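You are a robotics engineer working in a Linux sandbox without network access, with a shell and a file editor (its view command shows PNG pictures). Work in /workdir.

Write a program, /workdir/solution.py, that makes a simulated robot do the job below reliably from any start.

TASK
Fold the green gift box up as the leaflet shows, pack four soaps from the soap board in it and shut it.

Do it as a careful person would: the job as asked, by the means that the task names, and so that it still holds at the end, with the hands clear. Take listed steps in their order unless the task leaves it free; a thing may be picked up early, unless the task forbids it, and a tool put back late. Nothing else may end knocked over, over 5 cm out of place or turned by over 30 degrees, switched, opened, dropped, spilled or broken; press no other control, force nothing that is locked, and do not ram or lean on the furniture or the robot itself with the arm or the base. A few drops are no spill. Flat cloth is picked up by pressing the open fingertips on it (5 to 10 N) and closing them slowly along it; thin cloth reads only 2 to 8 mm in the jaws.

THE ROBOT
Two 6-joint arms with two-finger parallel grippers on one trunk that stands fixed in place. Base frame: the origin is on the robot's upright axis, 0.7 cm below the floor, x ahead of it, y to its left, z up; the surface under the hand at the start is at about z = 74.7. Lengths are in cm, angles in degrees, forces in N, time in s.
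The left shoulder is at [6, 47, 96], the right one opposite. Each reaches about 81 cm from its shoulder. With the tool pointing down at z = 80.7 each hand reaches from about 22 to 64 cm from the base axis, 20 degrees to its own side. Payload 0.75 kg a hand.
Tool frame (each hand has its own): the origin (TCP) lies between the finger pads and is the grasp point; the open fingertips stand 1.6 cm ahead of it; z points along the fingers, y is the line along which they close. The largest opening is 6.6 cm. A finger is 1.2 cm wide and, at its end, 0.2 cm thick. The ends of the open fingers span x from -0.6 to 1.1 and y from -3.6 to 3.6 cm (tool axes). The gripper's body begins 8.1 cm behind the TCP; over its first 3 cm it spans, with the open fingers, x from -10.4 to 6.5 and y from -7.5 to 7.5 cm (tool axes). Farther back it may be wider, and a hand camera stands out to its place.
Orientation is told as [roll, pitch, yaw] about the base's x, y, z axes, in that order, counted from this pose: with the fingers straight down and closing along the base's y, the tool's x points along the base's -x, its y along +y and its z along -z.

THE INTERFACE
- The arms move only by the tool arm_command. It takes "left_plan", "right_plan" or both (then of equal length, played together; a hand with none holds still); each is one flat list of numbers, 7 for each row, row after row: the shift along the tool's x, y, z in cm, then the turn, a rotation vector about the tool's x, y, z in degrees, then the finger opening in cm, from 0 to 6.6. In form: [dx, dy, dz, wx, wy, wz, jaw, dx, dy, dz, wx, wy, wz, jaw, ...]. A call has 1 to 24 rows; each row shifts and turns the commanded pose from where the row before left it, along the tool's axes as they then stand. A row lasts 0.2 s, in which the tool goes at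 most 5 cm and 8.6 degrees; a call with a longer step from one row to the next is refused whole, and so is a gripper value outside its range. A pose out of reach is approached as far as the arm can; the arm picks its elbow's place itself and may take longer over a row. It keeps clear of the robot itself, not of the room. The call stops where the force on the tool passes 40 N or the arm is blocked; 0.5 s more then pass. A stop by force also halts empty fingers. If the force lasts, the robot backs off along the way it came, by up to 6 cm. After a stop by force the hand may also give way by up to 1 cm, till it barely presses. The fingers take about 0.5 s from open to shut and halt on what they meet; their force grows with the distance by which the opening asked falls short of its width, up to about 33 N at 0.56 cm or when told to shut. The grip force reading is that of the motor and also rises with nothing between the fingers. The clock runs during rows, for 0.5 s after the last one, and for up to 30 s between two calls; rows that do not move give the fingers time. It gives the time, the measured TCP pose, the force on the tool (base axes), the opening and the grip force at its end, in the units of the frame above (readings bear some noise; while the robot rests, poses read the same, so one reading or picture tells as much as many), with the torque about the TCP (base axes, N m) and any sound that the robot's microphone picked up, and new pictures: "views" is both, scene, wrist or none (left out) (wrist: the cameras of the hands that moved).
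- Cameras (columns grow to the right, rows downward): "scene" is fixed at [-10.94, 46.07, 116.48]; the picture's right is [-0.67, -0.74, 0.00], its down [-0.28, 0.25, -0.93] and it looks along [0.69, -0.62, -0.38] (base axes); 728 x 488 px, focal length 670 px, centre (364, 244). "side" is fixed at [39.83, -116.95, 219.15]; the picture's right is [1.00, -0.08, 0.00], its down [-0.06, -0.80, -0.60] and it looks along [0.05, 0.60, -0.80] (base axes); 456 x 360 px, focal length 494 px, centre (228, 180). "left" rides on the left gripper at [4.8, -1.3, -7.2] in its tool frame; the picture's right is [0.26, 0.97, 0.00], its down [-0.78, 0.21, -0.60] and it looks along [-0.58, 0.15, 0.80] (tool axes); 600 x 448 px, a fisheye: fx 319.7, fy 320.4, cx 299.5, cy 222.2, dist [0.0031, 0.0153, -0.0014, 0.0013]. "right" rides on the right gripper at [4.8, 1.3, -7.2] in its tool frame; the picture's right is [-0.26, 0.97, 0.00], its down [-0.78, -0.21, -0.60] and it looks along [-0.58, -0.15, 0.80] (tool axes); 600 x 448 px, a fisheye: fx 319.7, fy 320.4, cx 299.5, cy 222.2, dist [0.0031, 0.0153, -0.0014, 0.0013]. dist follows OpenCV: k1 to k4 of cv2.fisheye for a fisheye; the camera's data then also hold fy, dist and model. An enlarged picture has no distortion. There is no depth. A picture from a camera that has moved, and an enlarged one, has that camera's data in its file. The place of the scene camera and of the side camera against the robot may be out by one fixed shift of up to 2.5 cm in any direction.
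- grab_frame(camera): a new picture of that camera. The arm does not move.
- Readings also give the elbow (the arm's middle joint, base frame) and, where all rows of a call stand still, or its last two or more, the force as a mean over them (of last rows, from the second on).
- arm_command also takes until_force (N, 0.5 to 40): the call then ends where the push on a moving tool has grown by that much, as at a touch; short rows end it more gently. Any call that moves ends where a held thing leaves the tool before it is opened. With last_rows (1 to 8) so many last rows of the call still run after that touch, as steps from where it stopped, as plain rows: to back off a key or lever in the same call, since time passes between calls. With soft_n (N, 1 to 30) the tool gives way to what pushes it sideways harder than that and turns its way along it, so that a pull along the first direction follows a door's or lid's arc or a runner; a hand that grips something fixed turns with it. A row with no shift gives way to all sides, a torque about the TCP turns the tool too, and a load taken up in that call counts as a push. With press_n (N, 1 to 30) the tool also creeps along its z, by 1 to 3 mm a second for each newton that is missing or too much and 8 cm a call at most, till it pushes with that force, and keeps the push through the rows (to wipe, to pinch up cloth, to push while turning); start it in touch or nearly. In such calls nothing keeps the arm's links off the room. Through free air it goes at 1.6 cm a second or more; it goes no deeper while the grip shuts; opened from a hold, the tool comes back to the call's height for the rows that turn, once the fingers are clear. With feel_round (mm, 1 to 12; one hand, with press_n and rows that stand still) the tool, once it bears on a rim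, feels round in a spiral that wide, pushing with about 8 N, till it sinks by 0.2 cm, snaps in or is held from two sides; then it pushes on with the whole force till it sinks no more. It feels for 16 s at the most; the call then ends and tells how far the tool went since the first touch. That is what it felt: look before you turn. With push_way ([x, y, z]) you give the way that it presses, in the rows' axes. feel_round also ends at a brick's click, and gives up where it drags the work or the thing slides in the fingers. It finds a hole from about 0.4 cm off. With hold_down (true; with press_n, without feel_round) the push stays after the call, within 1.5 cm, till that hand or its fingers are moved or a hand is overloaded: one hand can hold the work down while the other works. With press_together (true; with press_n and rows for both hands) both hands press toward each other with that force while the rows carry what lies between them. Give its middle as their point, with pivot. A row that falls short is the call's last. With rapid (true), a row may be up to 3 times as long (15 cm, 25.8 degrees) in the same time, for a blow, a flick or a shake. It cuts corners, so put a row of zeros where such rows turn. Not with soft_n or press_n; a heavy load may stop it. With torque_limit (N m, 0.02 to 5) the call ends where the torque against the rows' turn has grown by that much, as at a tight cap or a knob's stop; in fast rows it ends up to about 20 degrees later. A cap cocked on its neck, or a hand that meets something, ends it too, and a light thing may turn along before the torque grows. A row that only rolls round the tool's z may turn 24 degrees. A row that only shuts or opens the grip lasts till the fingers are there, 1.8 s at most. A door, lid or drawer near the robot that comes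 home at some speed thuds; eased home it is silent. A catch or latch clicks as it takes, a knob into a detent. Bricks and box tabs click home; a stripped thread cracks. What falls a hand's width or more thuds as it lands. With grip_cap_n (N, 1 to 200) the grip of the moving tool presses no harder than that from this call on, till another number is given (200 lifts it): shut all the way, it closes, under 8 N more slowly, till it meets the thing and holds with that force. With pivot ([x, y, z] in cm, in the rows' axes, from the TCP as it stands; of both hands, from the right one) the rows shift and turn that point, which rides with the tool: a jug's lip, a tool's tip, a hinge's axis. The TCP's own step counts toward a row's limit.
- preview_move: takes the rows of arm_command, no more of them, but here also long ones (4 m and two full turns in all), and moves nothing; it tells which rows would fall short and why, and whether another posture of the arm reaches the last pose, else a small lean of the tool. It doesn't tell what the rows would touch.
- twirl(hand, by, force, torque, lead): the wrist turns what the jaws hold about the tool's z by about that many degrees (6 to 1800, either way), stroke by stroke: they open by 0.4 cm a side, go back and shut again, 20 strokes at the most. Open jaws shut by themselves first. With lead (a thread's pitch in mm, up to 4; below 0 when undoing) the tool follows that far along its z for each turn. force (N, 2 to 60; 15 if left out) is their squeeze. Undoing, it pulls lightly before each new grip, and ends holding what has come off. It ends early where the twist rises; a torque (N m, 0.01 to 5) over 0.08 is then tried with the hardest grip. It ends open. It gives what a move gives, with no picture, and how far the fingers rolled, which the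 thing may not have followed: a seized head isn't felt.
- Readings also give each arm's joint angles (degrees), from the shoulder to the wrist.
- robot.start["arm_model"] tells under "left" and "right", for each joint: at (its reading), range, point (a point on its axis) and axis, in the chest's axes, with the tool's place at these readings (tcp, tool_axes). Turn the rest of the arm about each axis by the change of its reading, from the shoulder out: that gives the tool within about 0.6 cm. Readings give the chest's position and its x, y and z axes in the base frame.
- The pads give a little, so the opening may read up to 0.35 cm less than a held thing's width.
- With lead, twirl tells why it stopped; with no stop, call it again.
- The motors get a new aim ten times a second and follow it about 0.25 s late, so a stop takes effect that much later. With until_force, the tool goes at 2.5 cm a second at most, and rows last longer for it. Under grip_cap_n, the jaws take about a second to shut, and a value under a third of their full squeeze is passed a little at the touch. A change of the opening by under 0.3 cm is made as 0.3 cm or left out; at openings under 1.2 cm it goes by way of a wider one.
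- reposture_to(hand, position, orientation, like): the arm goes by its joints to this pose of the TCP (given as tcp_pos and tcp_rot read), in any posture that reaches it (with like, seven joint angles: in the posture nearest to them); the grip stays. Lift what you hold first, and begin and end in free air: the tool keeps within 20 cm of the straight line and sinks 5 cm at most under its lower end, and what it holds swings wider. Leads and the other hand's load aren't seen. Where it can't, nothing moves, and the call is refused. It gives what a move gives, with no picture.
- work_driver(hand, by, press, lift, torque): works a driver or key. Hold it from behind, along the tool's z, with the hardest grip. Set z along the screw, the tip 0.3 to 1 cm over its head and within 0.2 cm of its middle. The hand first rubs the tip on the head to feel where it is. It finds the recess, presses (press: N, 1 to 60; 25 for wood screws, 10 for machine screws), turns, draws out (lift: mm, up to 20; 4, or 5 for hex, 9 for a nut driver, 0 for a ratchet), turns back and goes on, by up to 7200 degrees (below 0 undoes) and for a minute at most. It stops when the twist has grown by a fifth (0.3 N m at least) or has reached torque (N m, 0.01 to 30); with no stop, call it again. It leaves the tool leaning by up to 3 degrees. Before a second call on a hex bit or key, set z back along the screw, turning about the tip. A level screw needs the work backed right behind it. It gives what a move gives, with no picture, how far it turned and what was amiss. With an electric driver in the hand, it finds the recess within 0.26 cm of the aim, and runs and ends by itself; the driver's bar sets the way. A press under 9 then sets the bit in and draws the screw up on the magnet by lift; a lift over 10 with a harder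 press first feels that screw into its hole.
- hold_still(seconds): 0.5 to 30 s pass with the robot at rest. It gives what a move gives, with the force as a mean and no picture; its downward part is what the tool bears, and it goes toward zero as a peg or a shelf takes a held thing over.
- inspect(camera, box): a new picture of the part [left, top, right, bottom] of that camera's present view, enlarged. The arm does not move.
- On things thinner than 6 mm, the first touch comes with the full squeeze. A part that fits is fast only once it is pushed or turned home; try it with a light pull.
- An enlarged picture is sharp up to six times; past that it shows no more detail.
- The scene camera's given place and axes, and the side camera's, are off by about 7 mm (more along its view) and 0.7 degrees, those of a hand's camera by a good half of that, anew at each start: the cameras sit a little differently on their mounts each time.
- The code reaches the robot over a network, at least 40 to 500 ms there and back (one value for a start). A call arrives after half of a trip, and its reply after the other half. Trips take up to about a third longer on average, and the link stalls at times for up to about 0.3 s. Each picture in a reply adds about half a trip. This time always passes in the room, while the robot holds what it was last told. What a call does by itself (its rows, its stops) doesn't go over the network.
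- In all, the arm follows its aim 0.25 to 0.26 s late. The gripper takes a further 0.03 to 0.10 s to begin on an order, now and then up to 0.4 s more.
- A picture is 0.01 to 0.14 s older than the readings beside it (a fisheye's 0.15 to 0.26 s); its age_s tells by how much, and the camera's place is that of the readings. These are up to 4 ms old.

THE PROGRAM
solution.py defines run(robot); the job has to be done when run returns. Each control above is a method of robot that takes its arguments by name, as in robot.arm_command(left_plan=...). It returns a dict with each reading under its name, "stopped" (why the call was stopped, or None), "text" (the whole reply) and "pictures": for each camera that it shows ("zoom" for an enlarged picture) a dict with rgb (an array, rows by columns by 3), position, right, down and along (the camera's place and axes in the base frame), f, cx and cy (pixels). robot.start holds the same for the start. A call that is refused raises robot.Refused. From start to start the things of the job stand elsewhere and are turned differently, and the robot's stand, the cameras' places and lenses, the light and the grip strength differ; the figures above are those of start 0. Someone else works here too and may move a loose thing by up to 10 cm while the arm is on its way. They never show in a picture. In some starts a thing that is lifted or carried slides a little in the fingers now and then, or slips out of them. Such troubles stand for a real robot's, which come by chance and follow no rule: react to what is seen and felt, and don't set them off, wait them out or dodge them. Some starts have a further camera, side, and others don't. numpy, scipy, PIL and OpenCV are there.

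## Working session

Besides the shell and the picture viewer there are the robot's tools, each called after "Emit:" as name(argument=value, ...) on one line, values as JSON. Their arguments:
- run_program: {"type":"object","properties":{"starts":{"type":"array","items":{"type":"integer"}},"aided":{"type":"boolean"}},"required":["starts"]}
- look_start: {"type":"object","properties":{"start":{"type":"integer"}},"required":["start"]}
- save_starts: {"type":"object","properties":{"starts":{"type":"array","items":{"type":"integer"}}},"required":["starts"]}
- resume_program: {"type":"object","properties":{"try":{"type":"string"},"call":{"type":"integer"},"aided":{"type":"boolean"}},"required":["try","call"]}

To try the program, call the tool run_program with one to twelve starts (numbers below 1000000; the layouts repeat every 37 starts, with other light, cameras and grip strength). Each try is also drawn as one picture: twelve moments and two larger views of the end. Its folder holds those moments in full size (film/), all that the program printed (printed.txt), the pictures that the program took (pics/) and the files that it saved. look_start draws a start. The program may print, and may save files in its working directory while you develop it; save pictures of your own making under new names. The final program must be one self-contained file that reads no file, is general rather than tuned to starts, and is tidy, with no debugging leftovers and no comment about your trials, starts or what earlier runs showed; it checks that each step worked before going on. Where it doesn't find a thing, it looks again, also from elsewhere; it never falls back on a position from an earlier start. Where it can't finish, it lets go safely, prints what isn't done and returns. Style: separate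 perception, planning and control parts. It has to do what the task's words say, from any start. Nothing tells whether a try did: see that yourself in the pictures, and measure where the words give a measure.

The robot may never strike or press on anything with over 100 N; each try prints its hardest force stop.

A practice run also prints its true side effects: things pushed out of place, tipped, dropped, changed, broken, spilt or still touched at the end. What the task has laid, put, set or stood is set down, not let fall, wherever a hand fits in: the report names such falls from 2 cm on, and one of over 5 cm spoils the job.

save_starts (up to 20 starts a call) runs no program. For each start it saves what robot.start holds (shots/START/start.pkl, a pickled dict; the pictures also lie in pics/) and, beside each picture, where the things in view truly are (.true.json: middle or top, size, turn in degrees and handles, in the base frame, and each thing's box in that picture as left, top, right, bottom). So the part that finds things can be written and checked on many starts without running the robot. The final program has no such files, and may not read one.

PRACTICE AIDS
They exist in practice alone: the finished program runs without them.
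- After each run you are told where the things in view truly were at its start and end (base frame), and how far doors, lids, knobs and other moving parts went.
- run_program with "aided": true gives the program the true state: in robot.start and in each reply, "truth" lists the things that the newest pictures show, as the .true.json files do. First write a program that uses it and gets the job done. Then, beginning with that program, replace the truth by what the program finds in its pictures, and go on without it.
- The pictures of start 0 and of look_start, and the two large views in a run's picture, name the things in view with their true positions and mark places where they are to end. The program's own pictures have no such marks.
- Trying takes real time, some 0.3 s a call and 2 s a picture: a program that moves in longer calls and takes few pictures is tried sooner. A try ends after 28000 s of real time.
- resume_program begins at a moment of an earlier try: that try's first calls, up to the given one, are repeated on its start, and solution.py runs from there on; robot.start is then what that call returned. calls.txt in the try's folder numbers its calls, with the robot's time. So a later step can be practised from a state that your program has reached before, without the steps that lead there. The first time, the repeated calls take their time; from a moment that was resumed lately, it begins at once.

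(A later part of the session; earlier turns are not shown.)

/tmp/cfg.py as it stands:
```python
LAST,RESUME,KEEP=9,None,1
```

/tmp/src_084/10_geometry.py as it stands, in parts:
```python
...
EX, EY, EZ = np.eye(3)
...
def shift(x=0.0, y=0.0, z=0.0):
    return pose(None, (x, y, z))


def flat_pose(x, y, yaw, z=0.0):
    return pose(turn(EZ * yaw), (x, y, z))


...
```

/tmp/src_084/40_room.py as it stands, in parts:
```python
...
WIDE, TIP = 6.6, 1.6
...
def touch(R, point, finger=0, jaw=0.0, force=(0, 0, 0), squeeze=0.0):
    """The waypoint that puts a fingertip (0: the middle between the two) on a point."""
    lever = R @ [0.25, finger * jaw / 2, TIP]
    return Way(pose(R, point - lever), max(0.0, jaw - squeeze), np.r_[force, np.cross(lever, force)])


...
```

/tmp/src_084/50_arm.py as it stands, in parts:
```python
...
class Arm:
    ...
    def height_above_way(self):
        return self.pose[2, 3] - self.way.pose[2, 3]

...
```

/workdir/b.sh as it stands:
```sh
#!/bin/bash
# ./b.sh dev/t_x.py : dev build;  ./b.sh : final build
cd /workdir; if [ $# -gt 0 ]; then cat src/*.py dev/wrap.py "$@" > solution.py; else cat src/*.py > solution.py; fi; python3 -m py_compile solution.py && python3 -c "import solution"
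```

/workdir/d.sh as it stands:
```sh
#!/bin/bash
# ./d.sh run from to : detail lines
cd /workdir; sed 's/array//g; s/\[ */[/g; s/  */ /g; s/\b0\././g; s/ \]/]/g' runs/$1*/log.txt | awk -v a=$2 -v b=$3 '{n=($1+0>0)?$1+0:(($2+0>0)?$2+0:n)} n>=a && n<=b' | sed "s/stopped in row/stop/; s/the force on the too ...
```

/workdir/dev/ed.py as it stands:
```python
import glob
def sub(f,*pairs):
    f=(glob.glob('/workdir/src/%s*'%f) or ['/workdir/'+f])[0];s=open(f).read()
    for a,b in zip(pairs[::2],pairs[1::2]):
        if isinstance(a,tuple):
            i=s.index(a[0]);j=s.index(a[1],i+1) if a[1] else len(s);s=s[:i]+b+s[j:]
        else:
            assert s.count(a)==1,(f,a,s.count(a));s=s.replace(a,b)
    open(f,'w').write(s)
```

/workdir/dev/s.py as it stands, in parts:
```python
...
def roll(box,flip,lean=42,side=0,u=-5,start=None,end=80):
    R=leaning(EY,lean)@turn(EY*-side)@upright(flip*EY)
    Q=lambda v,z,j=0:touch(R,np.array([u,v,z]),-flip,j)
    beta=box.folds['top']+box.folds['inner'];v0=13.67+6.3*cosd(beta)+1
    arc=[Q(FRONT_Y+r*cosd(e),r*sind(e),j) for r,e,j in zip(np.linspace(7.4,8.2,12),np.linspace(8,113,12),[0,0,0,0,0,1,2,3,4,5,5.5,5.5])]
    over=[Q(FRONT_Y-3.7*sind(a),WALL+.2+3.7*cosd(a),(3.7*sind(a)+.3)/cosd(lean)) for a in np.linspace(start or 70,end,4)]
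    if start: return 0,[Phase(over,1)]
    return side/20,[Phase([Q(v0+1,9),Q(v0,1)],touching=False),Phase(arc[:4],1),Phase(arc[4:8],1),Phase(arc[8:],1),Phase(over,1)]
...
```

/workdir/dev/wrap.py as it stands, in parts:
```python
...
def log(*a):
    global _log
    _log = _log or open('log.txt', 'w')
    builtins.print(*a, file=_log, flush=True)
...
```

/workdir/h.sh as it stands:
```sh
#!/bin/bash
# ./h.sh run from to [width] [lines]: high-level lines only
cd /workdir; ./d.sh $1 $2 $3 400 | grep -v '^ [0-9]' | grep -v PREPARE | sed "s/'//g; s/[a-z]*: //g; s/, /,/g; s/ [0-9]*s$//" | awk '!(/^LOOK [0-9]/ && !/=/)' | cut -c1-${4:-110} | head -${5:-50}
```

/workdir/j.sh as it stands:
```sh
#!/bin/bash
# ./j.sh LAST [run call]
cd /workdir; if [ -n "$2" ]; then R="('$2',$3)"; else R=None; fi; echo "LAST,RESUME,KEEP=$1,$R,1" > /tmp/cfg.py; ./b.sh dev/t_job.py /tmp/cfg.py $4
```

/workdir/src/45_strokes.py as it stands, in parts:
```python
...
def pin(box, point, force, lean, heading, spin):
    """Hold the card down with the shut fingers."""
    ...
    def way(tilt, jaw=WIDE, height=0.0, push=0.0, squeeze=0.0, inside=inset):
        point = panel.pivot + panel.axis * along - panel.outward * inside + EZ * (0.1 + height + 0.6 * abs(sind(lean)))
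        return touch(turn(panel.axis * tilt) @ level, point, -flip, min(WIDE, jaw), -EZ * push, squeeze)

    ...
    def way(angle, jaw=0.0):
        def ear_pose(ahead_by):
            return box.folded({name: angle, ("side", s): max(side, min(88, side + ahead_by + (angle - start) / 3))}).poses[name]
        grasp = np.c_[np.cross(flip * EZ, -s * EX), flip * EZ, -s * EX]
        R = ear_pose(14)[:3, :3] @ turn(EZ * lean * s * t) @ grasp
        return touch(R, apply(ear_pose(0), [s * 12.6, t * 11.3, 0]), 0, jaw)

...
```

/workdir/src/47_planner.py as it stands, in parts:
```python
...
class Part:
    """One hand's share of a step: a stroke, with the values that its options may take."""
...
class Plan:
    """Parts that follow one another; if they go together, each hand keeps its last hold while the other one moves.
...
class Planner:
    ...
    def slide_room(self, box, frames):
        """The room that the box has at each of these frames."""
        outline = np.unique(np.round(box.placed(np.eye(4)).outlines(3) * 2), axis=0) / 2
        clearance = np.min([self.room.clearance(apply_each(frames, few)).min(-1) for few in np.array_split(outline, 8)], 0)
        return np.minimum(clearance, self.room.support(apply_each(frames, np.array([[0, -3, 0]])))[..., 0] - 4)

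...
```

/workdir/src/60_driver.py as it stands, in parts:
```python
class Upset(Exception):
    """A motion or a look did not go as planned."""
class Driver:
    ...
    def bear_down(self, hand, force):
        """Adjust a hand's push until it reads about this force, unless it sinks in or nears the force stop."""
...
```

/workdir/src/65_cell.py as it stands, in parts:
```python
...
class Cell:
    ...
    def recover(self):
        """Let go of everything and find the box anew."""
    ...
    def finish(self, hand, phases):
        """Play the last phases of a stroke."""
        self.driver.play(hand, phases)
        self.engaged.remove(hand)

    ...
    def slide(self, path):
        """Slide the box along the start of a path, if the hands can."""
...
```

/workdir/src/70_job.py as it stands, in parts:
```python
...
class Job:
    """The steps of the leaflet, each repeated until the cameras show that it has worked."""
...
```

```bash
cd /workdir; ./h.sh 093_start28 500 560 130 30; ./d.sh 093_start28 520 566 200 | grep -o " \(in\|fr\|to\)=[-0-9]*" | tr -d '\n'; echo; for r in 093_start37 093_start54 090_start49 087_start28 087_start33 087_start31; do n=$(grep -m1 "BEGIN.*roll_front" runs/$r/log.txt | cut -d' ' -f2); echo $r $(./d.sh $r 0 $n 200 | grep "^ [0-9]" | grep -o " in=[-0-9]*" | tail -1); ./d.sh $r $((n+5)) $((n+7)) 130 | grep " l at"; done
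```

```text
BEGIN 509 right lift {inner,72,1,0,0}
LOOK 524 [33.4 -16.7 -8.8] [-. . -.1] in=13(12)
BEGIN 524 right lift {inner,72,1,0,0}
LOOK 539 [33.3 -16.8 -8.7] [-. -. -.] in=22(21)
BEGIN 539 right lift {inner,72,1,0,0}
LOOK 554 [33.3 -16.9 -8.7] [-. -. .] in=30(28)
BEGIN 554 right pin {(-4,-4,0),22,5,-40,90}
BEGIN 560 left roll_front {-6.5,1,0}
 in=13 in=50 to=11 in=21 to=2 in=22 in=63 to=8 in=40 to=4 in=28 to=2 in=30 in=22 fr=89
093_start37 in=27
 501 l at [6.4 20.2 .8] e [-.1 . -.2] F [-2 2 3] gap .0 /.0 25.4 
 502 l at [6.5 7.2 6.6] e [. -.1 .3] F [-5 11 4] gap 4.61 /4.6 1.2 s-=86 s+=82 in=61 to=10 fr=80 e-+=88 e++=88 B=[42.7 -17.4 13.8]
093_start54 in=24
 463 l at [-6.6 20.4 .9] e [-.1 .1 -.1] F [-3 6 4] gap .0 /.0 17.1 
 464 l at [-6.6 7. 6.8] e [-.1 -.3 .5] F [-4 8 6] gap 4.68 /4.6 1.3 in=57 to=11 fr=81 e++=89 B=[34.9 -20.2 4.2]
090_start49 in=29
 452 l at [-6.4 20.2 1.1] e [.1 .1 .1] F [-4 5 4] gap .0 /.0 22.4 
 453 l at [-6.4 7.1 6.6] e [.1 -.3 .4] F [-3 10 5] gap 4.67 /4.6 .6 s-=85 s+=85 in=55 to=8 fr=86 e-+=89 e++=89 B=[36.8 -21.3 -1.1]
087_start28 in=30
 754 l at [-6.2 20.1 1.3] e [.3 -.1 .3] F [-2 4 2] gap .0 /.0 .1 B=[32.6 -17.3 -6.]
 755 l at [-6.4 7.2 6.7] e [.1 -.1 .4] F [-3 6 4] gap 4.6 /4.6 .8 s-=80 s+=85 in=57 to=9 fr=85 e++=89 e-+=88
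087_start33 in=27
 480 l at [-6.6 20.3 .9] e [-.1 .1 -.1] F [-6 5 4] gap .0 /.0 15.1 
 481 l at [-6.7 7. 6.6] e [-.2 -.3 .4] F [-7 9 4] gap 4.62 /4.6 .6 s-=81 s+=83 in=50 to=9 fr=88 e-+=89 e++=89 B=[37.3 -20.4 -14.1]
087_start31 in=24
 510 l at [-6.6 20.3 .9] e [-.1 . -.1] F [-3 5 5] gap .0 /.0 25.8 
 511 l at [-6.5 7.1 7.] e [. -.2 .7] F [-4 12 6] gap 4.64 /4.6 1.0 in=50 to=12 fr=82 B=[35.7 -24. .2]
```

```bash
cd /workdir; python3 - <<'E'
import sys;sys.path.insert(0,'dev')
from ed import sub
sub('60','''                pressing = other.way
''','''                pressing = other.way._replace(wrench=0.65 * other.wrench)
''')
sub('70','''        driver.bear_down(holder.hand, 21)
''','''        if cell.arms[roll.hand].height_above_way() > 1.3:
            raise Upset("the finger has slipped off the inner wall")
        driver.bear_down(holder.hand, 21)
''','''        cell.finish(holder.hand, release)
        return rolling[3:]
''','''        cell.finish(holder.hand, release)
        if cell.arms[roll.hand].height_above_way() > 1.2:
            raise Upset("the inner wall has not turned over")
        return rolling[3:]
''')
sub('45','''def pin(box, point, force, lean, heading, spin):
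    """Hold the card down with the shut fingers."""''','''def pin(box, point, force, lean, heading, spin, jaw=0.0):
    """Hold the card down with the fingertips."""''','''    on = touch(R, np.add(point, EZ * 0.25))
''','''    on = touch(R, np.add(point, EZ * 0.25), 0, jaw)
''','''np.add(point, EZ * 0.25), force=-EZ * force)''','''np.add(point, EZ * 0.25), 0, jaw, -EZ * force)''')
E
cat > dev/t_twist.py <<'E'
_steps = Job.steps
FORCE = [8]
def drag_plans(box):
    yield Plan(Part("right", pin, box, point=[(0, -5, 0), (0, 3, 0)], force=FORCE[0], lean=[5, 20, 35], heading=list(range(0, 360, 45)), spin=[0, 180], jaw=WIDE), supported=False), 180
def twist_test(self):
    cell = self.cell
    for FORCE[0] in (8, 14):
        start = cell.box.frame
        cands = [shift(x, y) @ start @ shift(0, -5) @ flat_pose(0, 0, a) @ shift(0, 5) for a in (25, -25) for x in (0, -4) for y in (0, -5)]
        goal = cands[cell.planner.slide_room(cell.box, np.array(cands)).argmax()]
        for g in (goal, start):
            try: log('OK', cell.slide([cell.box.frame, g]))
            except Upset: cell.recover()
Job.twist_test = twist_test
Job.steps = lambda s: _steps(s)[:1] + [('twist', s.twist_test)]
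E
./j.sh 2 "" "" dev/t_twist.py
```

```text
(no output)
```

Emit:
run_program(starts=[15,41])

```text
start 15: the program ran to its end; ended at 237 s after 122 calls; force stops 0; side effects: none; picture: runs/094_start15/film.png
truly, at the start (base frame, cm): green gift box middle [56.1, -18.6, 74.1], turned -108.0 degrees; soap middle [41.9, 16.9, 75.7], turned 130.0 degrees; green gift box inside top [56.3, -18.7, 74.2], turned -108.0 degrees; soap middle [35.9, 12.2, 75.7], turned 134.0 degrees; soap middle [46.9, 22.7, 75.7], turned 135.0 degrees; soap middle [30.9, 6.4, 75.7], turned 131.0 degrees; soap board middle [38.9, 14.5, 74.3], turned 133.0 degrees; green gift box inner wall middle [39.9, -13.5, 74.1], turned to -0.0 degrees (shut 90.0, open 0.0); green gift box wall top middle [42.7, -14.4, 74.1], turned to -0.0 degrees (shut 90.0, open 0.0); green gift box front wall middle [45.7, -15.3, 74.1], turned to -0.0 degrees (shut 90.0, open 0.0); green gift box right front ear middle [42.1, -27.2, 74.1], turned to -0.0 degrees (shut 90.0, open 0.0); green gift box left front ear middle [49.6, -3.6, 74.1], turned to -0.0 degrees (shut 90.0, open 0.0); orange towel middle [59.3, 43.0, 76.6], its own corners [[70.5, 36.8, 74.1], [55.3, 40.9, 74.3], [60.0, 48.7, 77.7], [66.9, 39.2, 78.2]], 17% lying open; green gift box right side middle [52.3, -30.5, 74.1], turned to 0.0 degrees (shut 90.0, open 0.0); green gift box left side middle [59.9, -6.8, 74.1], turned to 0.0 degrees (shut 90.0, open 0.0)
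truly, at the end (base frame, cm): green gift box middle [55.6, -19.7, 74.1], turned -112.0 degrees; soap middle [41.9, 16.9, 75.7], turned 130.0 degrees; green gift box inside top [55.7, -19.7, 74.2], turned -112.0 degrees; soap middle [35.9, 12.2, 75.7], turned 134.0 degrees; soap middle [46.9, 22.7, 75.7], turned 135.0 degrees; soap middle [30.9, 6.4, 75.7], turned 131.0 degrees; green gift box right front ear middle [40.9, -27.1, 74.1], turned to 0.0 degrees (shut 90.0, open 0.0); green gift box right side middle [50.9, -31.2, 74.1], turned to 0.0 degrees (shut 90.0, open 0.0); orange towel middle [59.3, 43.0, 76.6], its own corners [[70.5, 36.8, 74.1], [55.3, 40.9, 74.3], [60.0, 48.7, 77.7], [66.9, 39.2, 78.2]], 17% lying open
truly, parts that move: green gift box inner wall turns from 90 (shut) to 0 (open) degrees: -0 at the start, -0 to -0 on the way, -0 at the end; green gift box wall top turns from 90 (shut) to 0 (open) degrees: -0 at the start, -0 to -0 on the way, -0 at the end; green gift box front wall turns from 90 (shut) to 0 (open) degrees: -0 at the start, -0 to -0 on the way, 0 at the end; green gift box right front ear turns from 90 (shut) to 0 (open) degrees: -0 at the start, -0 to -0 on the way, 0 at the end; green gift box left front ear turns from 90 (shut) to 0 (open) degrees: -0 at the start, -0 to -0 on the way, 0 at the end; green gift box right side turns from 90 (shut) to 0 (open) degrees: 0 at the start, 0 to 0 on the way, 0 at the end; green gift box left side turns from 90 (shut) to 0 (open) degrees: 0 at the start, 0 to 0 on the way, 0 at the end; green gift box right back ear turns from 90 (shut) to 0 (open) degrees: 0 at the start, 0 to 0 on the way, 0 at the end

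start 41: the program ran to its end; ended at 305 s after 126 calls; force stops 0; side effects: none; picture: runs/094_start41/film.png
truly, at the start (base frame, cm): green gift box middle [42.7, -7.5, 73.4], turned 177.0 degrees; soap middle [38.5, 33.1, 75.1], turned -148.0 degrees; green gift box inside top [42.7, -7.6, 73.6], turned 177.0 degrees; soap middle [47.3, 20.7, 75.1], turned -147.0 degrees; soap middle [42.3, 26.4, 75.1], turned -144.0 degrees; soap middle [33.5, 38.8, 75.1], turned -143.0 degrees; soap board middle [40.4, 29.7, 73.7], turned -145.0 degrees; green gift box right side middle [30.3, -6.8, 73.4], turned to 0.0 degrees (shut 90.0, open 0.0); green gift box right front ear middle [30.9, 4.0, 73.4], turned to -0.0 degrees (shut 90.0, open 0.0); green gift box right back ear middle [29.7, -17.5, 73.4], turned to 0.0 degrees (shut 90.0, open 0.0); green gift box inner wall middle [43.7, 9.6, 73.4], turned to -0.0 degrees (shut 90.0, open 0.0); green gift box wall top middle [43.5, 6.5, 73.4], turned to -0.0 degrees (shut 90.0, open 0.0); green gift box front wall middle [43.3, 3.4, 73.4], turned to -0.0 degrees (shut 90.0, open 0.0); green gift box back wall middle [42.0, -18.4, 73.4], turned to -0.0 degrees (shut 90.0, open 0.0); green gift box right lid wing middle [30.1, -28.5, 73.4], turned to 0.0 degrees (shut 90.0, open 0.0); green gift box left side middle [55.1, -8.2, 73.4], turned to 0.0 degrees (shut 90.0, open 0.0)
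truly, at the end (base frame, cm): green gift box middle [41.9, -8.4, 73.4], turned -174.0 degrees; soap middle [38.5, 33.1, 75.1], turned -148.0 degrees; green gift box inside top [41.9, -8.6, 73.6], turned -174.0 degrees; soap middle [47.3, 20.7, 75.1], turned -147.0 degrees; soap middle [42.3, 26.4, 75.1], turned -144.0 degrees; soap middle [33.5, 38.8, 75.1], turned -143.0 degrees; green gift box right lid wing middle [32.8, -31.1, 73.4], turned to 0.0 degrees (shut 90.0, open 0.0); green gift box lid flap middle [45.0, -39.5, 73.4], turned to 0.0 degrees (shut 90.0, open 0.0); soap board middle [40.4, 29.7, 73.7], turned -145.0 degrees; green gift box lid middle [44.0, -29.7, 73.4], turned to 0.0 degrees (shut 90.0, open 0.0); green gift box right back ear middle [30.6, -20.4, 73.4], turned to 0.0 degrees (shut 90.0, open 0.0); green gift box back wall middle [43.0, -19.3, 73.4], turned to -0.0 degrees (shut 90.0, open 0.0); green gift box left lid wing middle [55.3, -28.9, 73.4], turned to 0.0 degrees (shut 90.0, open 0.0)
truly, parts that move: green gift box right side turns from 90 (shut) to 0 (open) degrees: 0 at the start, 0 to 0 on the way, 0 at the end; green gift box right front ear turns from 90 (shut) to 0 (open) degrees: -0 at the start, -0 to -0 on the way, 0 at the end; green gift box right back ear turns from 90 (shut) to 0 (open) degrees: 0 at the start, 0 to 0 on the way, 0 at the end; green gift box inner wall turns from 90 (shut) to 0 (open) degrees: -0 at the start, -0 to -0 on the way, -0 at the end; green gift box wall top turns from 90 (shut) to 0 (open) degrees: -0 at the start, -0 to -0 on the way, 0 at the end; green gift box front wall turns from 90 (shut) to 0 (open) degrees: -0 at the start, -0 to -0 on the way, 0 at the end; green gift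 box back wall turns from 90 (shut) to 0 (open) degrees: -0 at the start, -0 to -0 on the way, -0 at the end; green gift box right lid wing turns from 90 (shut) to 0 (open) degrees: 0 at the start, 0 to 0 on the way, 0 at the end
```

```bash
cd /workdir && for s in 15 41; do ./h.sh 094_start$s 76 200 110 | grep -v SOAPS; grep "^LOOK" runs/094_start$s/log.txt | awk 'NR%2==0' | cut -c1-40 | tr '\n' ' '; echo; done
```

```text
BEGIN 77 right pin {(0,3,0),8,5,135,180,6.6}
OK True
SLIDE [54.6 -20.4 74. 67.2] [56.1 -18.6 74. 72.5]
BEGIN 88 right pin {(0,3,0),8,5,135,180,6.6}
OK True
SLIDE [55.7 -19. 74. 70.] [56.9 -22.1 74. 45.]
BEGIN 99 right pin {(0,3,0),14,5,180,180,6.6}
OK True
SLIDE [56.4 -20.7 74. 64.6] [55.7 -19. 74. 70.]
BEGIN 110 right pin {(0,3,0),14,5,135,180,6.6}
OK True
END 121 real 317
LOOK 88 [ 54.6 -20.4  67.2]  1s LOOK 99 [ 55.7 -19.   70. ]  1s LOOK 110 [ 56.4 -20.7  64.6]  1s LOOK 121 [ 55.5 -19.7  68. ]  1s 
BEGIN 81 right pin {(0,-5,0),8,5,0,0,6.6}
OK True
SLIDE [41.5 -11.5 73.2 6.] [42.2 -7.9 73.2 -3.7]
BEGIN 92 right pin {(0,-5,0),8,5,0,0,6.6}
OK True
SLIDE [41.9 -8.9 73.2 3.2] [35.8 -9.4 73.2 28.2]
BEGIN 103 right pin {(0,-5,0),14,5,0,0,6.6}
OK True
SLIDE [38.6 -8.8 73.2 7.3] [41.9 -8.9 73.2 3.2]
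BEGIN 114 right pin {(0,-5,0),14,5,0,0,6.6}
OK True
END 125 real 373
LOOK 92 [ 41.5 -11.5   6. ]  2s LOOK 103 [41.9 -8.9  3.2]  1s LOOK 114 [38.6 -8.8  7.3]  2s LOOK 125 [41.4 -8.8  5.4]  1s 
```

```bash
cd /workdir && ls && wc -l src/* && cat b.sh j.sh s.sh && ls runs | tail -20 && df -h . | tail -1
```

```text
__pycache__
a.sh
b.sh
d.sh
dev
e.sh
f.sh
g.sh
geo0.py
h.sh
j.sh
l.sh
m.sh
mk.sh
mont.py
old
p.sh
pics
r.sh
rect0.py
runs
s.sh
shots
solution.py
src
start0
summ.py
t.sh
top0.py
z.sh
   185 src/10_geometry.py
   129 src/20_box.py
   370 src/30_vision.py
    84 src/35_table.py
   103 src/37_soaps.py
   136 src/40_room.py
   277 src/45_strokes.py
   260 src/47_planner.py
   105 src/48_plans.py
   107 src/50_arm.py
   132 src/60_driver.py
   215 src/65_cell.py
   295 src/70_job.py
  2398 total
#!/bin/bash
# ./b.sh dev/t_x.py : dev build;  ./b.sh : final build
cd /workdir; if [ $# -gt 0 ]; then cat src/*.py dev/wrap.py "$@" > solution.py; else cat src/*.py > solution.py; fi; python3 -m py_compile solution.py && python3 -c "import solution"
#!/bin/bash
# ./j.sh LAST [run call]
cd /workdir; if [ -n "$2" ]; then R="('$2',$3)"; else R=None; fi; echo "LAST,RESUME,KEEP=$1,$R,1" > /tmp/cfg.py; ./b.sh dev/t_job.py /tmp/cfg.py $4
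#!/bin/bash
# ./s.sh run : one compact line of events a start
cd /workdir; python3 - $1 <<'P'
import glob,re,sys,itertools
for d in sorted(glob.glob('runs/%s*'%sys.argv[1]),key=lambda d:int(d.split('start')[1])):
    o=[];L=open(d+'/log.txt').read().split('\n')
    for i,l in enumerate(L):
        w=l.split()
        if l.startswith('STEP'): o.append(f'|{w[1]}@{w[2]}')
        elif l.startswith('RECOVER'): o.append(f'R{w[1]}:'+''.join(x[0] for x in l.split(': ')[-1].split()[1:]))
        elif l.startswith('SLIDE'): o.append('~')
        elif l.startswith('FAILED'): o.append(f'FAILED{w[1]} '+[x for x in L[i:] if re.match(r'[\w<>.]+(Error|Up|Upset|Refused|Failed|Moved)',x)][0].split('.')[-1][:70])
        elif l.startswith('END'): o.append('END'+w[1]+' '+' '.join(L[i-1].split(']')[-1].split()[:-1]))
        elif '!!' in l and 'thud' in l: o.append('thud'+w[0])
    print(d.split('start')[1]+':',' '.join(o).replace(' ~','~').replace(' |','|'))
P
090_start54
090_start57
090_start63
090_start64
092_start37
092_start38
092_start41
092_start44
092_start46
092_start64
093_start15
093_start28
093_start37
093_start38
093_start41
093_start46
093_start54
093_start64
094_start15
094_start41
/dev/vda        252G  8.6G   73G  11% /
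```

```bash
cd /workdir && cat src/47_planner.py src/48_plans.py
```

```text
# ======================================================================================
# Planning: which strokes, where the box has to lie for them, and the ways in between
# ======================================================================================

AMPLE = 1.8
FLIPS = [1, -1]
COSTS = {"lean": 1 / 90, "ease": 1 / 50, "along": 1 / 40}
FLOOR_CORNERS = np.array(list(product((-7, 7), (-6, 6), (0,))))


class Part:
    """One hand's share of a step: a stroke, with the values that its options may take."""

    def __init__(self, hand, stroke, box, later=(), fingers=True, **options):
        options = {key: value if isinstance(value, list) else [value] for key, value in options.items()}
        box = box.placed(np.eye(4))
        card = np.vstack([box.folded(folds).surface(1.2) for folds in ({}, *later)]) if later is not None else None
        self.hand, self.stroke, self.fingers = hand, stroke, fingers
        self.choices = [dict(zip(options, values)) for values in product(*options.values())]
        self.keys, self.holds, self.limits, self.merits = [], [], [], []
        for choice in self.choices:
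            phases = stroke(box, **choice)
            keys = self._thinned([way for phase in phases for way in phase.ways])
            self.keys.append(keys)
            self.holds.append(phases[1 if len(phases) < 4 else 2].ways[-1])
            self.limits.append(9.0 if card is None else 3 * min(hand_distance(*key[:2], card, False) for key in keys))
            self.merits.append(max(0.3, 1 - sum(abs(choice[key]) * COSTS[key] for key in choice if key in COSTS)))

    @staticmethod
    def _thinned(ways):
        keys = []
        for way in ways:
            if all(np.dot(separation(way.pose, key.pose), [1, 0.2]) > 2.5 for key in keys):
                keys.append(way)
        return keys + [min(ways, key=lambda way: way.pose[2, 3] + way.wrench[2] / 100)]

    def beside(self, holder):
        """The room between each hold of the other hand and each choice of this one."""
        skins = [hand_skin(hold) for hold in holder.holds]
        return np.array([[min(hand_distance(*key[:2], skin) for key in keys) - 1.0 for keys in self.keys]
                         for skin in skins])

    def rate(self, room, kin, frames):
        """How well each choice would go with the box at each frame; at 0 or below it would not."""
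        values = np.tile(self.limits, (len(frames), 1))
        for value, keys in zip(values.T, self.keys):
            for key in keys:
                alive = value > 0
                spare = room.spare(kin, frames[alive] @ key.pose, key.jaw, self.fingers, max(0, -key.wrench[2]))
                value[alive] = np.minimum(value[alive], spare)
            alive = np.flatnonzero(value > 0)
            rolls = kin.postures(frames[alive, None] @ np.array([key.pose for key in keys[:-1]]))[0][..., 5]
            value[alive[np.abs(np.diff(rolls)).max(-1, initial=0) > 150]] = -1
        return np.minimum(values, np.minimum(1.2 + 0.2 * values, AMPLE)) * self.merits


class Plan:
    """Parts that follow one another; if they go together, each hand keeps its last hold while the other one moves.

    bare is a spot by the box round which the table had best be free.
    """

    def __init__(self, *parts, supported=True, together=True, bare=None):
        self.parts, self.supported, self.bare, self.links = parts, supported, bare, {}
        for i, part in enumerate(parts):
            holders = [k for k in range(i) if parts[k].hand != part.hand]
            if holders and together:
                self.links[i] = holders[-1], part.beside(parts[holders[-1]])

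    def rate(self, room, kins, frames, throughout=False):
        """How well the plan would go at each frame, and the best choice for each part there."""
        values = [part.rate(room, kins[part.hand], frames) for part in self.parts]
        if throughout:
            values = [value.min(0, keepdims=True) for value in values]
        for i, (holder, gaps) in reversed(self.links.items()):
            follow = np.array([np.minimum(values[i], gap).max(1) for gap in gaps]).T
            values[holder] = np.minimum(values[holder], follow + 0.01 * values[holder] * (follow > 0))
        picks = []
        for i, value in enumerate(values):
            holder, gaps = self.links.get(i, (None, None))
            picks.append((value if gaps is None else np.minimum(value, gaps[picks[holder]])).argmax(1))
        total = np.min([value.max(1) for i, value in enumerate(values) if i not in self.links], 0)
        if self.supported:
            total = np.minimum(total, room.support(apply_each(frames, FLOOR_CORNERS)).min(1))
        if self.bare:
            spots = apply_each(frames, np.array([self.bare]))[:, 0]
            total = total * np.interp(np.minimum(room.clearance(spots), room.support(spots)), [4, 6], [0.25, 1])
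        return total, np.array(picks).T


Move = namedtuple("Move", "hand stroke choice")
Carry = namedtuple("Carry", "hand place choice")


def either_way(*frames):
    return [frame @ flat_pose(0, 0, yaw) for frame in frames for yaw in (0, 180)]


class Planner:
    def __init__(self, room, kins):
        self.room, self.kins = room, kins
        self.random = np.random.default_rng(0)

    def choose(self, plans, frames):
        """The value and the moves of the plan that goes best with the box at a frame, or at all of several."""
        frames = np.reshape(frames, (-1, 4, 4))
        rated = [(*plan.rate(self.room, self.kins, frames, throughout=True), plan) for plan in plans]
        value, picks, plan = max(rated, key=lambda entry: entry[0].min())
        return value.min(), [Move(part.hand, part.stroke, part.choices[k]) for part, k in zip(plan.parts, picks[0])]

    def slide_room(self, box, frames):
        """The room that the box has at each of these frames."""
        outline = np.unique(np.round(box.placed(np.eye(4)).outlines(3) * 2), axis=0) / 2
        clearance = np.min([self.room.clearance(apply_each(frames, few)).min(-1) for few in np.array_split(outline, 8)], 0)
        return np.minimum(clearance, self.room.support(apply_each(frames, np.array([[0, -3, 0]])))[..., 0] - 4)

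    def leeway(self, box, frames):
        """The room to ask of these frames at most: a box that touches something has to come away from it at once."""
        travel = length(apply_each(frames, FLOOR_CORNERS) - apply(box.frame, FLOOR_CORNERS)).max(-1)
        return self.slide_room(box, box.frame[None])[0] + 0.5 * np.maximum(0, travel - 2.6)

    def station(self, plans, box):
        """The best place for the box to be slid to, unturned if that will do: its value and the way there."""
        straight = self._station(plans, box, np.zeros(1))
        if straight[0] > 1.05:
            return straight
        turned = self._station(plans, box, np.arange(-100, 101, 5.0))
        return turned if turned[0] > straight[0] + 0.3 else straight

    def _station(self, plans, box, turns):
        ranges = np.arange(-24, 25, 1.5), np.arange(-36, 37, 2.0), turns
        frames = np.tile(np.eye(4), (*map(len, ranges), 1, 1))
        frames[..., :3, :3] = [turn(EZ * yaw) @ box.frame[:3, :3] for yaw in turns]
        frames[..., :3, 3] = box.frame[:3, 3] + np.stack(np.meshgrid(*ranges[:2], [0], indexing="ij"), -1)
        here = tuple(len(r) // 2 for r in ranges)
        room = self.slide_room(box, frames)
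        toll = np.where(room >= np.minimum(0.4, self.leeway(box, frames)), 1 + 3 * np.clip(2 - room, 0, 3), np.inf)
        effort = np.full(toll.shape, np.inf)
        effort[here] = 0
        lengths = length(np.moveaxis(np.indices((3, 3, 3)) - 1, 0, -1))
        for _ in range(45):
            effort = np.minimum(effort, ndimage.grey_erosion(effort, structure=1 - lengths, mode="nearest") + toll)
        cells = np.argwhere(np.isfinite(effort) & (room > 0) | (effort == 0))
        cells = cells[np.argsort(effort[tuple(cells.T)], kind="stable")]
        best = 0, 0, here
        for few in np.array_split(cells, len(cells) // 1500 + 1):
            few = tuple(few.T)
            discount = 1 / (1 + effort[few] / 40)
            if AMPLE * discount[0] < best[0]:
                break
            values = np.max([plan.rate(self.room, self.kins, frames[few])[0] for plan in plans], 0)
            k = (values * discount).argmax()
            best = max(best, (values[k] * discount[k], values[k], tuple(axis[k] for axis in few)))
        path = [best[2]]
        while path[-1] != here:
            around = np.clip(np.argwhere(lengths > 0) - 1 + path[-1], 0, np.subtract(toll.shape, 1))
            costs = effort[tuple(around.T)] + lengths[lengths > 0] + 99 * (around == path[-1]).all(1)
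            path.append(tuple(around[costs.argmin()]))
        return best[1], [frames[cell] for cell in path[::-1]]

    def leg(self, box, path, drags):
        """The longest straight start of a path along which one of the drags can take the box: its moves and frames."""
        least, drags = np.clip(self.slide_room(box, np.array(path[1:])).min(), 0.4, 1), list(drags)
        for end in path[:0:-1]:
            frames = np.array([blend(path[0], end, t) for t in np.linspace(0, 1, 13)])
            if end is not path[1] and (self.slide_room(box, frames) < np.minimum(least, self.leeway(box, frames))).any():
                continue
            for plan, most_turn in drags:
                if separation(path[0], end)[1] < most_turn:
                    value, moves = self.choose([plan], frames)
                    if value > 0.3:
                        return moves, frames
        return None, None

    def grasps(self, hand, soap, frames, things, margins=0.0, from_first=False, **more):
        """How well each grasp would go on a soap lying at each of the frames, and the grasps."""
        part = Part(hand, grasp, soap, None, False, flip=FLIPS, lean=[0, -12, 12, -24, 24, -36, 36, -48, 48], **more)
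        values = part.rate(self.room, self.kins[hand], np.array(frames))
        if from_first:
            values = np.minimum(values, values[0])
        for i, k in np.argwhere(values > 0):
            near = hand_distance(frames[i] @ part.holds[k].pose, soap.size[1], things) - np.resize(margins, len(frames))[i]
            values[i, k] *= np.interp(near, [-0.7, 0, 1.5], [0, 0.7, 1])
        return values, part.choices

    def relay_spots(self, box, soaps, vacated):
        """Frames at which a soap can be put down: on the bare table, or where another one has lain."""
        spots = np.array(list(product(range(24, 60, 2), range(-36, 26, 2), [self.room.table])))
        taken = np.vstack([box.surface(1.5), *[soap.corners() for soap in soaps]])
        free = np.minimum(self.room.clearance(spots), length(spots[:, None, :2] - taken[:, :2]).min(1) - 1)
        spots = spots[np.minimum(free, self.room.support(spots)) > 5]
        return [flat_pose(*spot[:2], yaw, spot[2]) for spot in spots for yaw in range(0, 360, 30)] + either_way(*vacated)

    def carries(self, soap, slot, box, others, vacated):
        """The carries that take a soap to its slot: one by the right hand, if need be after one that brings it nearer."""
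        things = np.vstack([box.surface(1.2), *[other.corners() for other in others]])
        places, spots = either_way(box.frame @ shift(*slot, CARD / 2)), [soap.frame] + self.relay_spots(box, others, vacated)
        setting, choices = self.grasps("right", soap, places, things)
        margins = 2.0 * (np.arange(len(spots)) > 0)
        packing = np.minimum(self.grasps("right", soap, spots, things, margins)[0][:, None], setting).reshape(len(spots), -1)

        def pack_from(k):
            place, choice = divmod(packing[k].argmax(), len(choices))
            return Carry("right", places[place], choices[choice])

        options = [(0, []), (2 * packing[0].max(), [pack_from(0)])]
        for more, hand in product(({}, {"skew": [-20, 20]}, {"skew": [-22, 22], "cant": [-11, 11]}), ("left", "right")):
            fetching, fetches = self.grasps(hand, soap, spots, things, margins, True, **more)
            fetching = np.minimum(fetching, fetching[0]).clip(0)
            values = np.minimum(fetching.max(1), packing.max(1)) + 0.1 * fetching.max(1) * packing.max(1)
            k = values.argmax()
            options.append((values[k], [Carry(hand, spots[k], fetches[fetching[k].argmax()]), pack_from(k)]))
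            if values[k] > 0.5:
                break
        return max(options, key=lambda option: option[0])[1]

    def route(self, hand, start, goal, things):
        """Waypoints through free air from one waypoint to another, clear of the room and of these points."""
        kin, jaw = self.kins[hand], max(start.jaw, goal.jaw)

        def room_at(poses):
            near = min(hand_distance(T, opening, things) for T in poses for opening in {start.jaw, goal.jaw})
            return min(near - 0.5, self.room.spare(kin, np.array(poses), jaw).min() + 1)

        def above(T, height):
            q = kin.solve(shift(z=max(0, self.room.table + height - T[2, 3])) @ T)
            return np.maximum(q, [-360, -360, min(kin.crook + 22, kin.solve(T)[2]), -360, -360, -360])

        wanted, routes = min(2.5, room_at([start.pose, goal.pose]) - 0.3), []
        for height in (0, 12, 17, 23, 30, 36):
            a, b = above(start.pose, height), above(goal.pose, height)
            shares = np.linspace(0, 1, int(max(np.abs(b - a).max() / 7, separation(start.pose, goal.pose)[0] / 3)) + 2)
            poses = [kin.forward(above(kin.forward(a + (b - a) * t), height)) for t in shares]
            climbs = [blend(A, B, t) for A, B in ((start.pose, poses[0]), (goal.pose, poses[-1])) for t in (0.3, 0.6)]
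            ways = [Way(T, start.jaw + (goal.jaw - start.jaw) * t) for T, t in zip(poses, shares)]
            routes.append((room_at(poses + climbs), ways + [goal]))
            if routes[-1][0] >= wanted:
                break
        return max(routes, key=lambda entry: entry[0])[1]

    def vantages(self, hand, mount, things, targets, distances, height, count, steepness=0.5):
        """Poses, as unlike as may be, from which a hand's camera looks at one of the targets."""
        kin, poses, draw = self.kins[hand], [], self.random.uniform
        for _ in range(1500):
            R = leaning([*self.random.normal(size=2), 0], draw(0, 55)) @ turn(EZ * draw(-180, 180)) @ DOWN
            sight = R @ mount[:3, 2]
            place = self.random.choice(targets) - sight * draw(*distances) - R @ mount[:3, 3]
            if sight[2] < -steepness and place[2] > self.room.table + height:
                poses.append(pose(R, place))
        poses = np.reshape(poses, (-1, 4, 4))
        q = kin.postures(poses)[0]
        good = (self.room.spare(kin, poses, WIDE) > 3) & (np.abs(q[:, 3]) < 60) & (np.abs(q[:, 5]) < 130)
        good[good] = [hand_distance(T, WIDE, things) > 3 for T in poses[good]]
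        poses, q = poses[good], q[good] * [2, 2, 1, 1, 1, 0.5]
        picks = [0] if len(q) else []
        while 0 < len(picks) < min(count, len(q)):
            picks.append(length(q[:, None] - q[picks]).min(1).argmax())
        return [poses[k] for k in sorted(picks, key=lambda k: q[k, 5])]


# ======================================================================================
# Planning: the ways in which each step can be done
# ======================================================================================

RAISED = {"front": 83, "top": 10, "inner": 55}
ROLLED = {"front": 88, "top": 12, "inner": 102}
SPRUNG = {"front": 52, "top": 32, "inner": 72}
LOCKED = {"front": 90, "top": 90, "inner": 90, **{c: 89 for s in (1, -1) for c in (("side", s), ("ear", s, 1))}}
HALF_SHUT = {"back": 89, "lid": 61}
SHUT = dict.fromkeys(CREASES, 90)
SLOTS = [(u, v) for v in (-3.3, 2.5) for u in (4.1, -4.1)]


def pinning(hand, box, points, force, later=(), leans=(15, 32, 50)):
    headings = [OUTWARD[hand] * heading for heading in (100, 70, 130, 40, 160)]
    return Part(hand, pin, box, later, point=[(*point, 0)[:3] for point in points], force=force, lean=list(leans),
                heading=headings, spin=[180, 90, 270, 0])


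def drag_plans(box):
    """Ways to slide the box, each with the most that it can turn it."""
    walls = [name for name in (("side", 1), ("side", -1), "front") if box.folds[name] > 70]
    if walls:
        for hand in HANDS:
            yield Plan(Part(hand, drag_wall, box, name=walls, along=[0, -3, 3], flip=FLIPS, lean=[0, -20, 20, -40, 40]),
                       supported=False), 180
    yield Plan(pinning("right", box, [(0, -3), (4, 0), (-4, -4)], 8), supported=False), 3
    if box.folds["inner"] < 5:
        yield Plan(pinning("left", box, [(0, 17)], 8), pinning("right", box, [(0, -3), (0, -20)], 8), supported=False), 180


def bend_plans(box, name, top):
    along = [0, -3, 3] if name[0] == "side" else [0]
    return [Plan(Part(hand, lift, box, name=name, top=top, flip=FLIPS, lean=[0, -12, 12, -25, 25], along=along))
            for hand in HANDS]


def ear_plans(box, name):
    later = [{name: 80}, {name: 150}]
    return [Plan(pinning(other_hand(hand), box, points, 12, later),
                 Part(hand, swing_ear, box, name=name, flip=FLIPS, lean=[0, -15, 15, -30, 30]))
            for hand, points in (("right", [(-5 * name[1], 17), (-5 * name[1], 11)]), ("left", [(-4 * name[1], -20)]))]


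def front_plans(box):
    rolled, locked = box.folded(ROLLED), box.folded(LOCKED)
    return [Plan(pinning("right", box, [(-4 * s, -4)], 22, leans=(5, 15, 28)),
                 Part("left", roll_front, box, None, u=-6.5 * s, flip=FLIPS, ease=[0, 15, 30]),
                 Part("right", squeeze_front, rolled, u=6.5 * s, flip=FLIPS, lean=[0, 12, 24]),
                 Part("left", press_ridge, locked, u=-6 * s, flip=FLIPS, lean=[50, 58], force=22))
            for s in (1, -1)]


def raise_plans(box):
    return [Plan(pinning("left", box, [(-4, 0), (4, 0)], 20, [{"back": 56}], (10, 20, 30)),
                 Part("right", raise_back, box, s=[1, -1], flip=FLIPS, lean=[0, -12, 12, 24]))]


def back_plans(box):
    states = ((25, 2), (40, 4), (55, 6), (70, 8), (89, 10), (70, 6), (48, 2))
    return [Plan(pinning("left", box, [(-4, 0), (4, 0)], 20, [{"back": 89, "lid": 10}], (20, 30, 40)),
                 Part("right", push_lid, box, None, states=states, spin=[0, 90, 180, 270]))]


def packing_plans(box):
    """The right hand has to reach every slot, and both hands a spot before the box at which soaps can change hands."""
    slots = [Part("right", set_down, box, None, slot=slot, flip=FLIPS, lean=[0, -12, 12]) for slot in SLOTS]
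    return [Plan(*slots, *[Part(hand, set_down, box, slot=(u, 16), flip=FLIPS, lean=[0, -12, 12]) for hand in HANDS],
                 together=False, bare=(u, 16, 0)) for u in (-12, -6, 0, 8)]


def sort_soaps(soaps, box, served):
    """The slots that are still to be filled, and the soaps for them, the nearest first.

    Only a soap in a slot that has been served counts as packed.
    """
    def fills(soap, slot):
        corners = apply(inverse(box.frame), soap.corners())
        inside = (np.abs(corners[:, :2] - [0, -0.6]) < [8.7, 7.4]).all()
        return inside and (np.abs(corners[:, :2] - slot) < SOAP[:2] / 2 + [2, 1.2]).all()

    loose = [soap for soap in soaps if not any(fills(soap, slot) for slot in served)]
    return ([slot for slot in SLOTS if slot not in served or not any(fills(soap, slot) for soap in soaps)],
            sorted(loose, key=lambda soap: separation(soap.frame, box.frame)[0]))


def lid_pressing(box):
    return pinning("left", box.folded(SHUT), [(0, 5.5, WALL)], 2, leans=(30, 45))


def lid_plans(box):
    states = (60, 4), (75, 8), (89, 12), (89, 28), (89, 44), (89, 58), (89, 40), (70, 30), (50, 25)
    later = [{"back": 89, "lid": lid} for lid in (30, 45, 62)]
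    return [Plan(Part("left", press_ridge, box, later, u=[0, -4, 4], flip=FLIPS, lean=[50, 58], force=16),
                 Part("right", push_lid, box, None, states=states, spin=[0, 90, 180, 270]),
                 Part("right", cup_lid, box.folded({"back": 45, "lid": 24}), None, flip=FLIPS),
                 Part("left", curl_flap, box.folded(HALF_SHUT), None, flip=FLIPS, lean=[0, 8, 15]),
                 Part("left", tuck_flap, box.folded(HALF_SHUT), None, flip=FLIPS, lean=[0, 10, -10]),
                 lid_pressing(box))]


def closing_plans(box):
    return [Plan(lid_pressing(box))]
```

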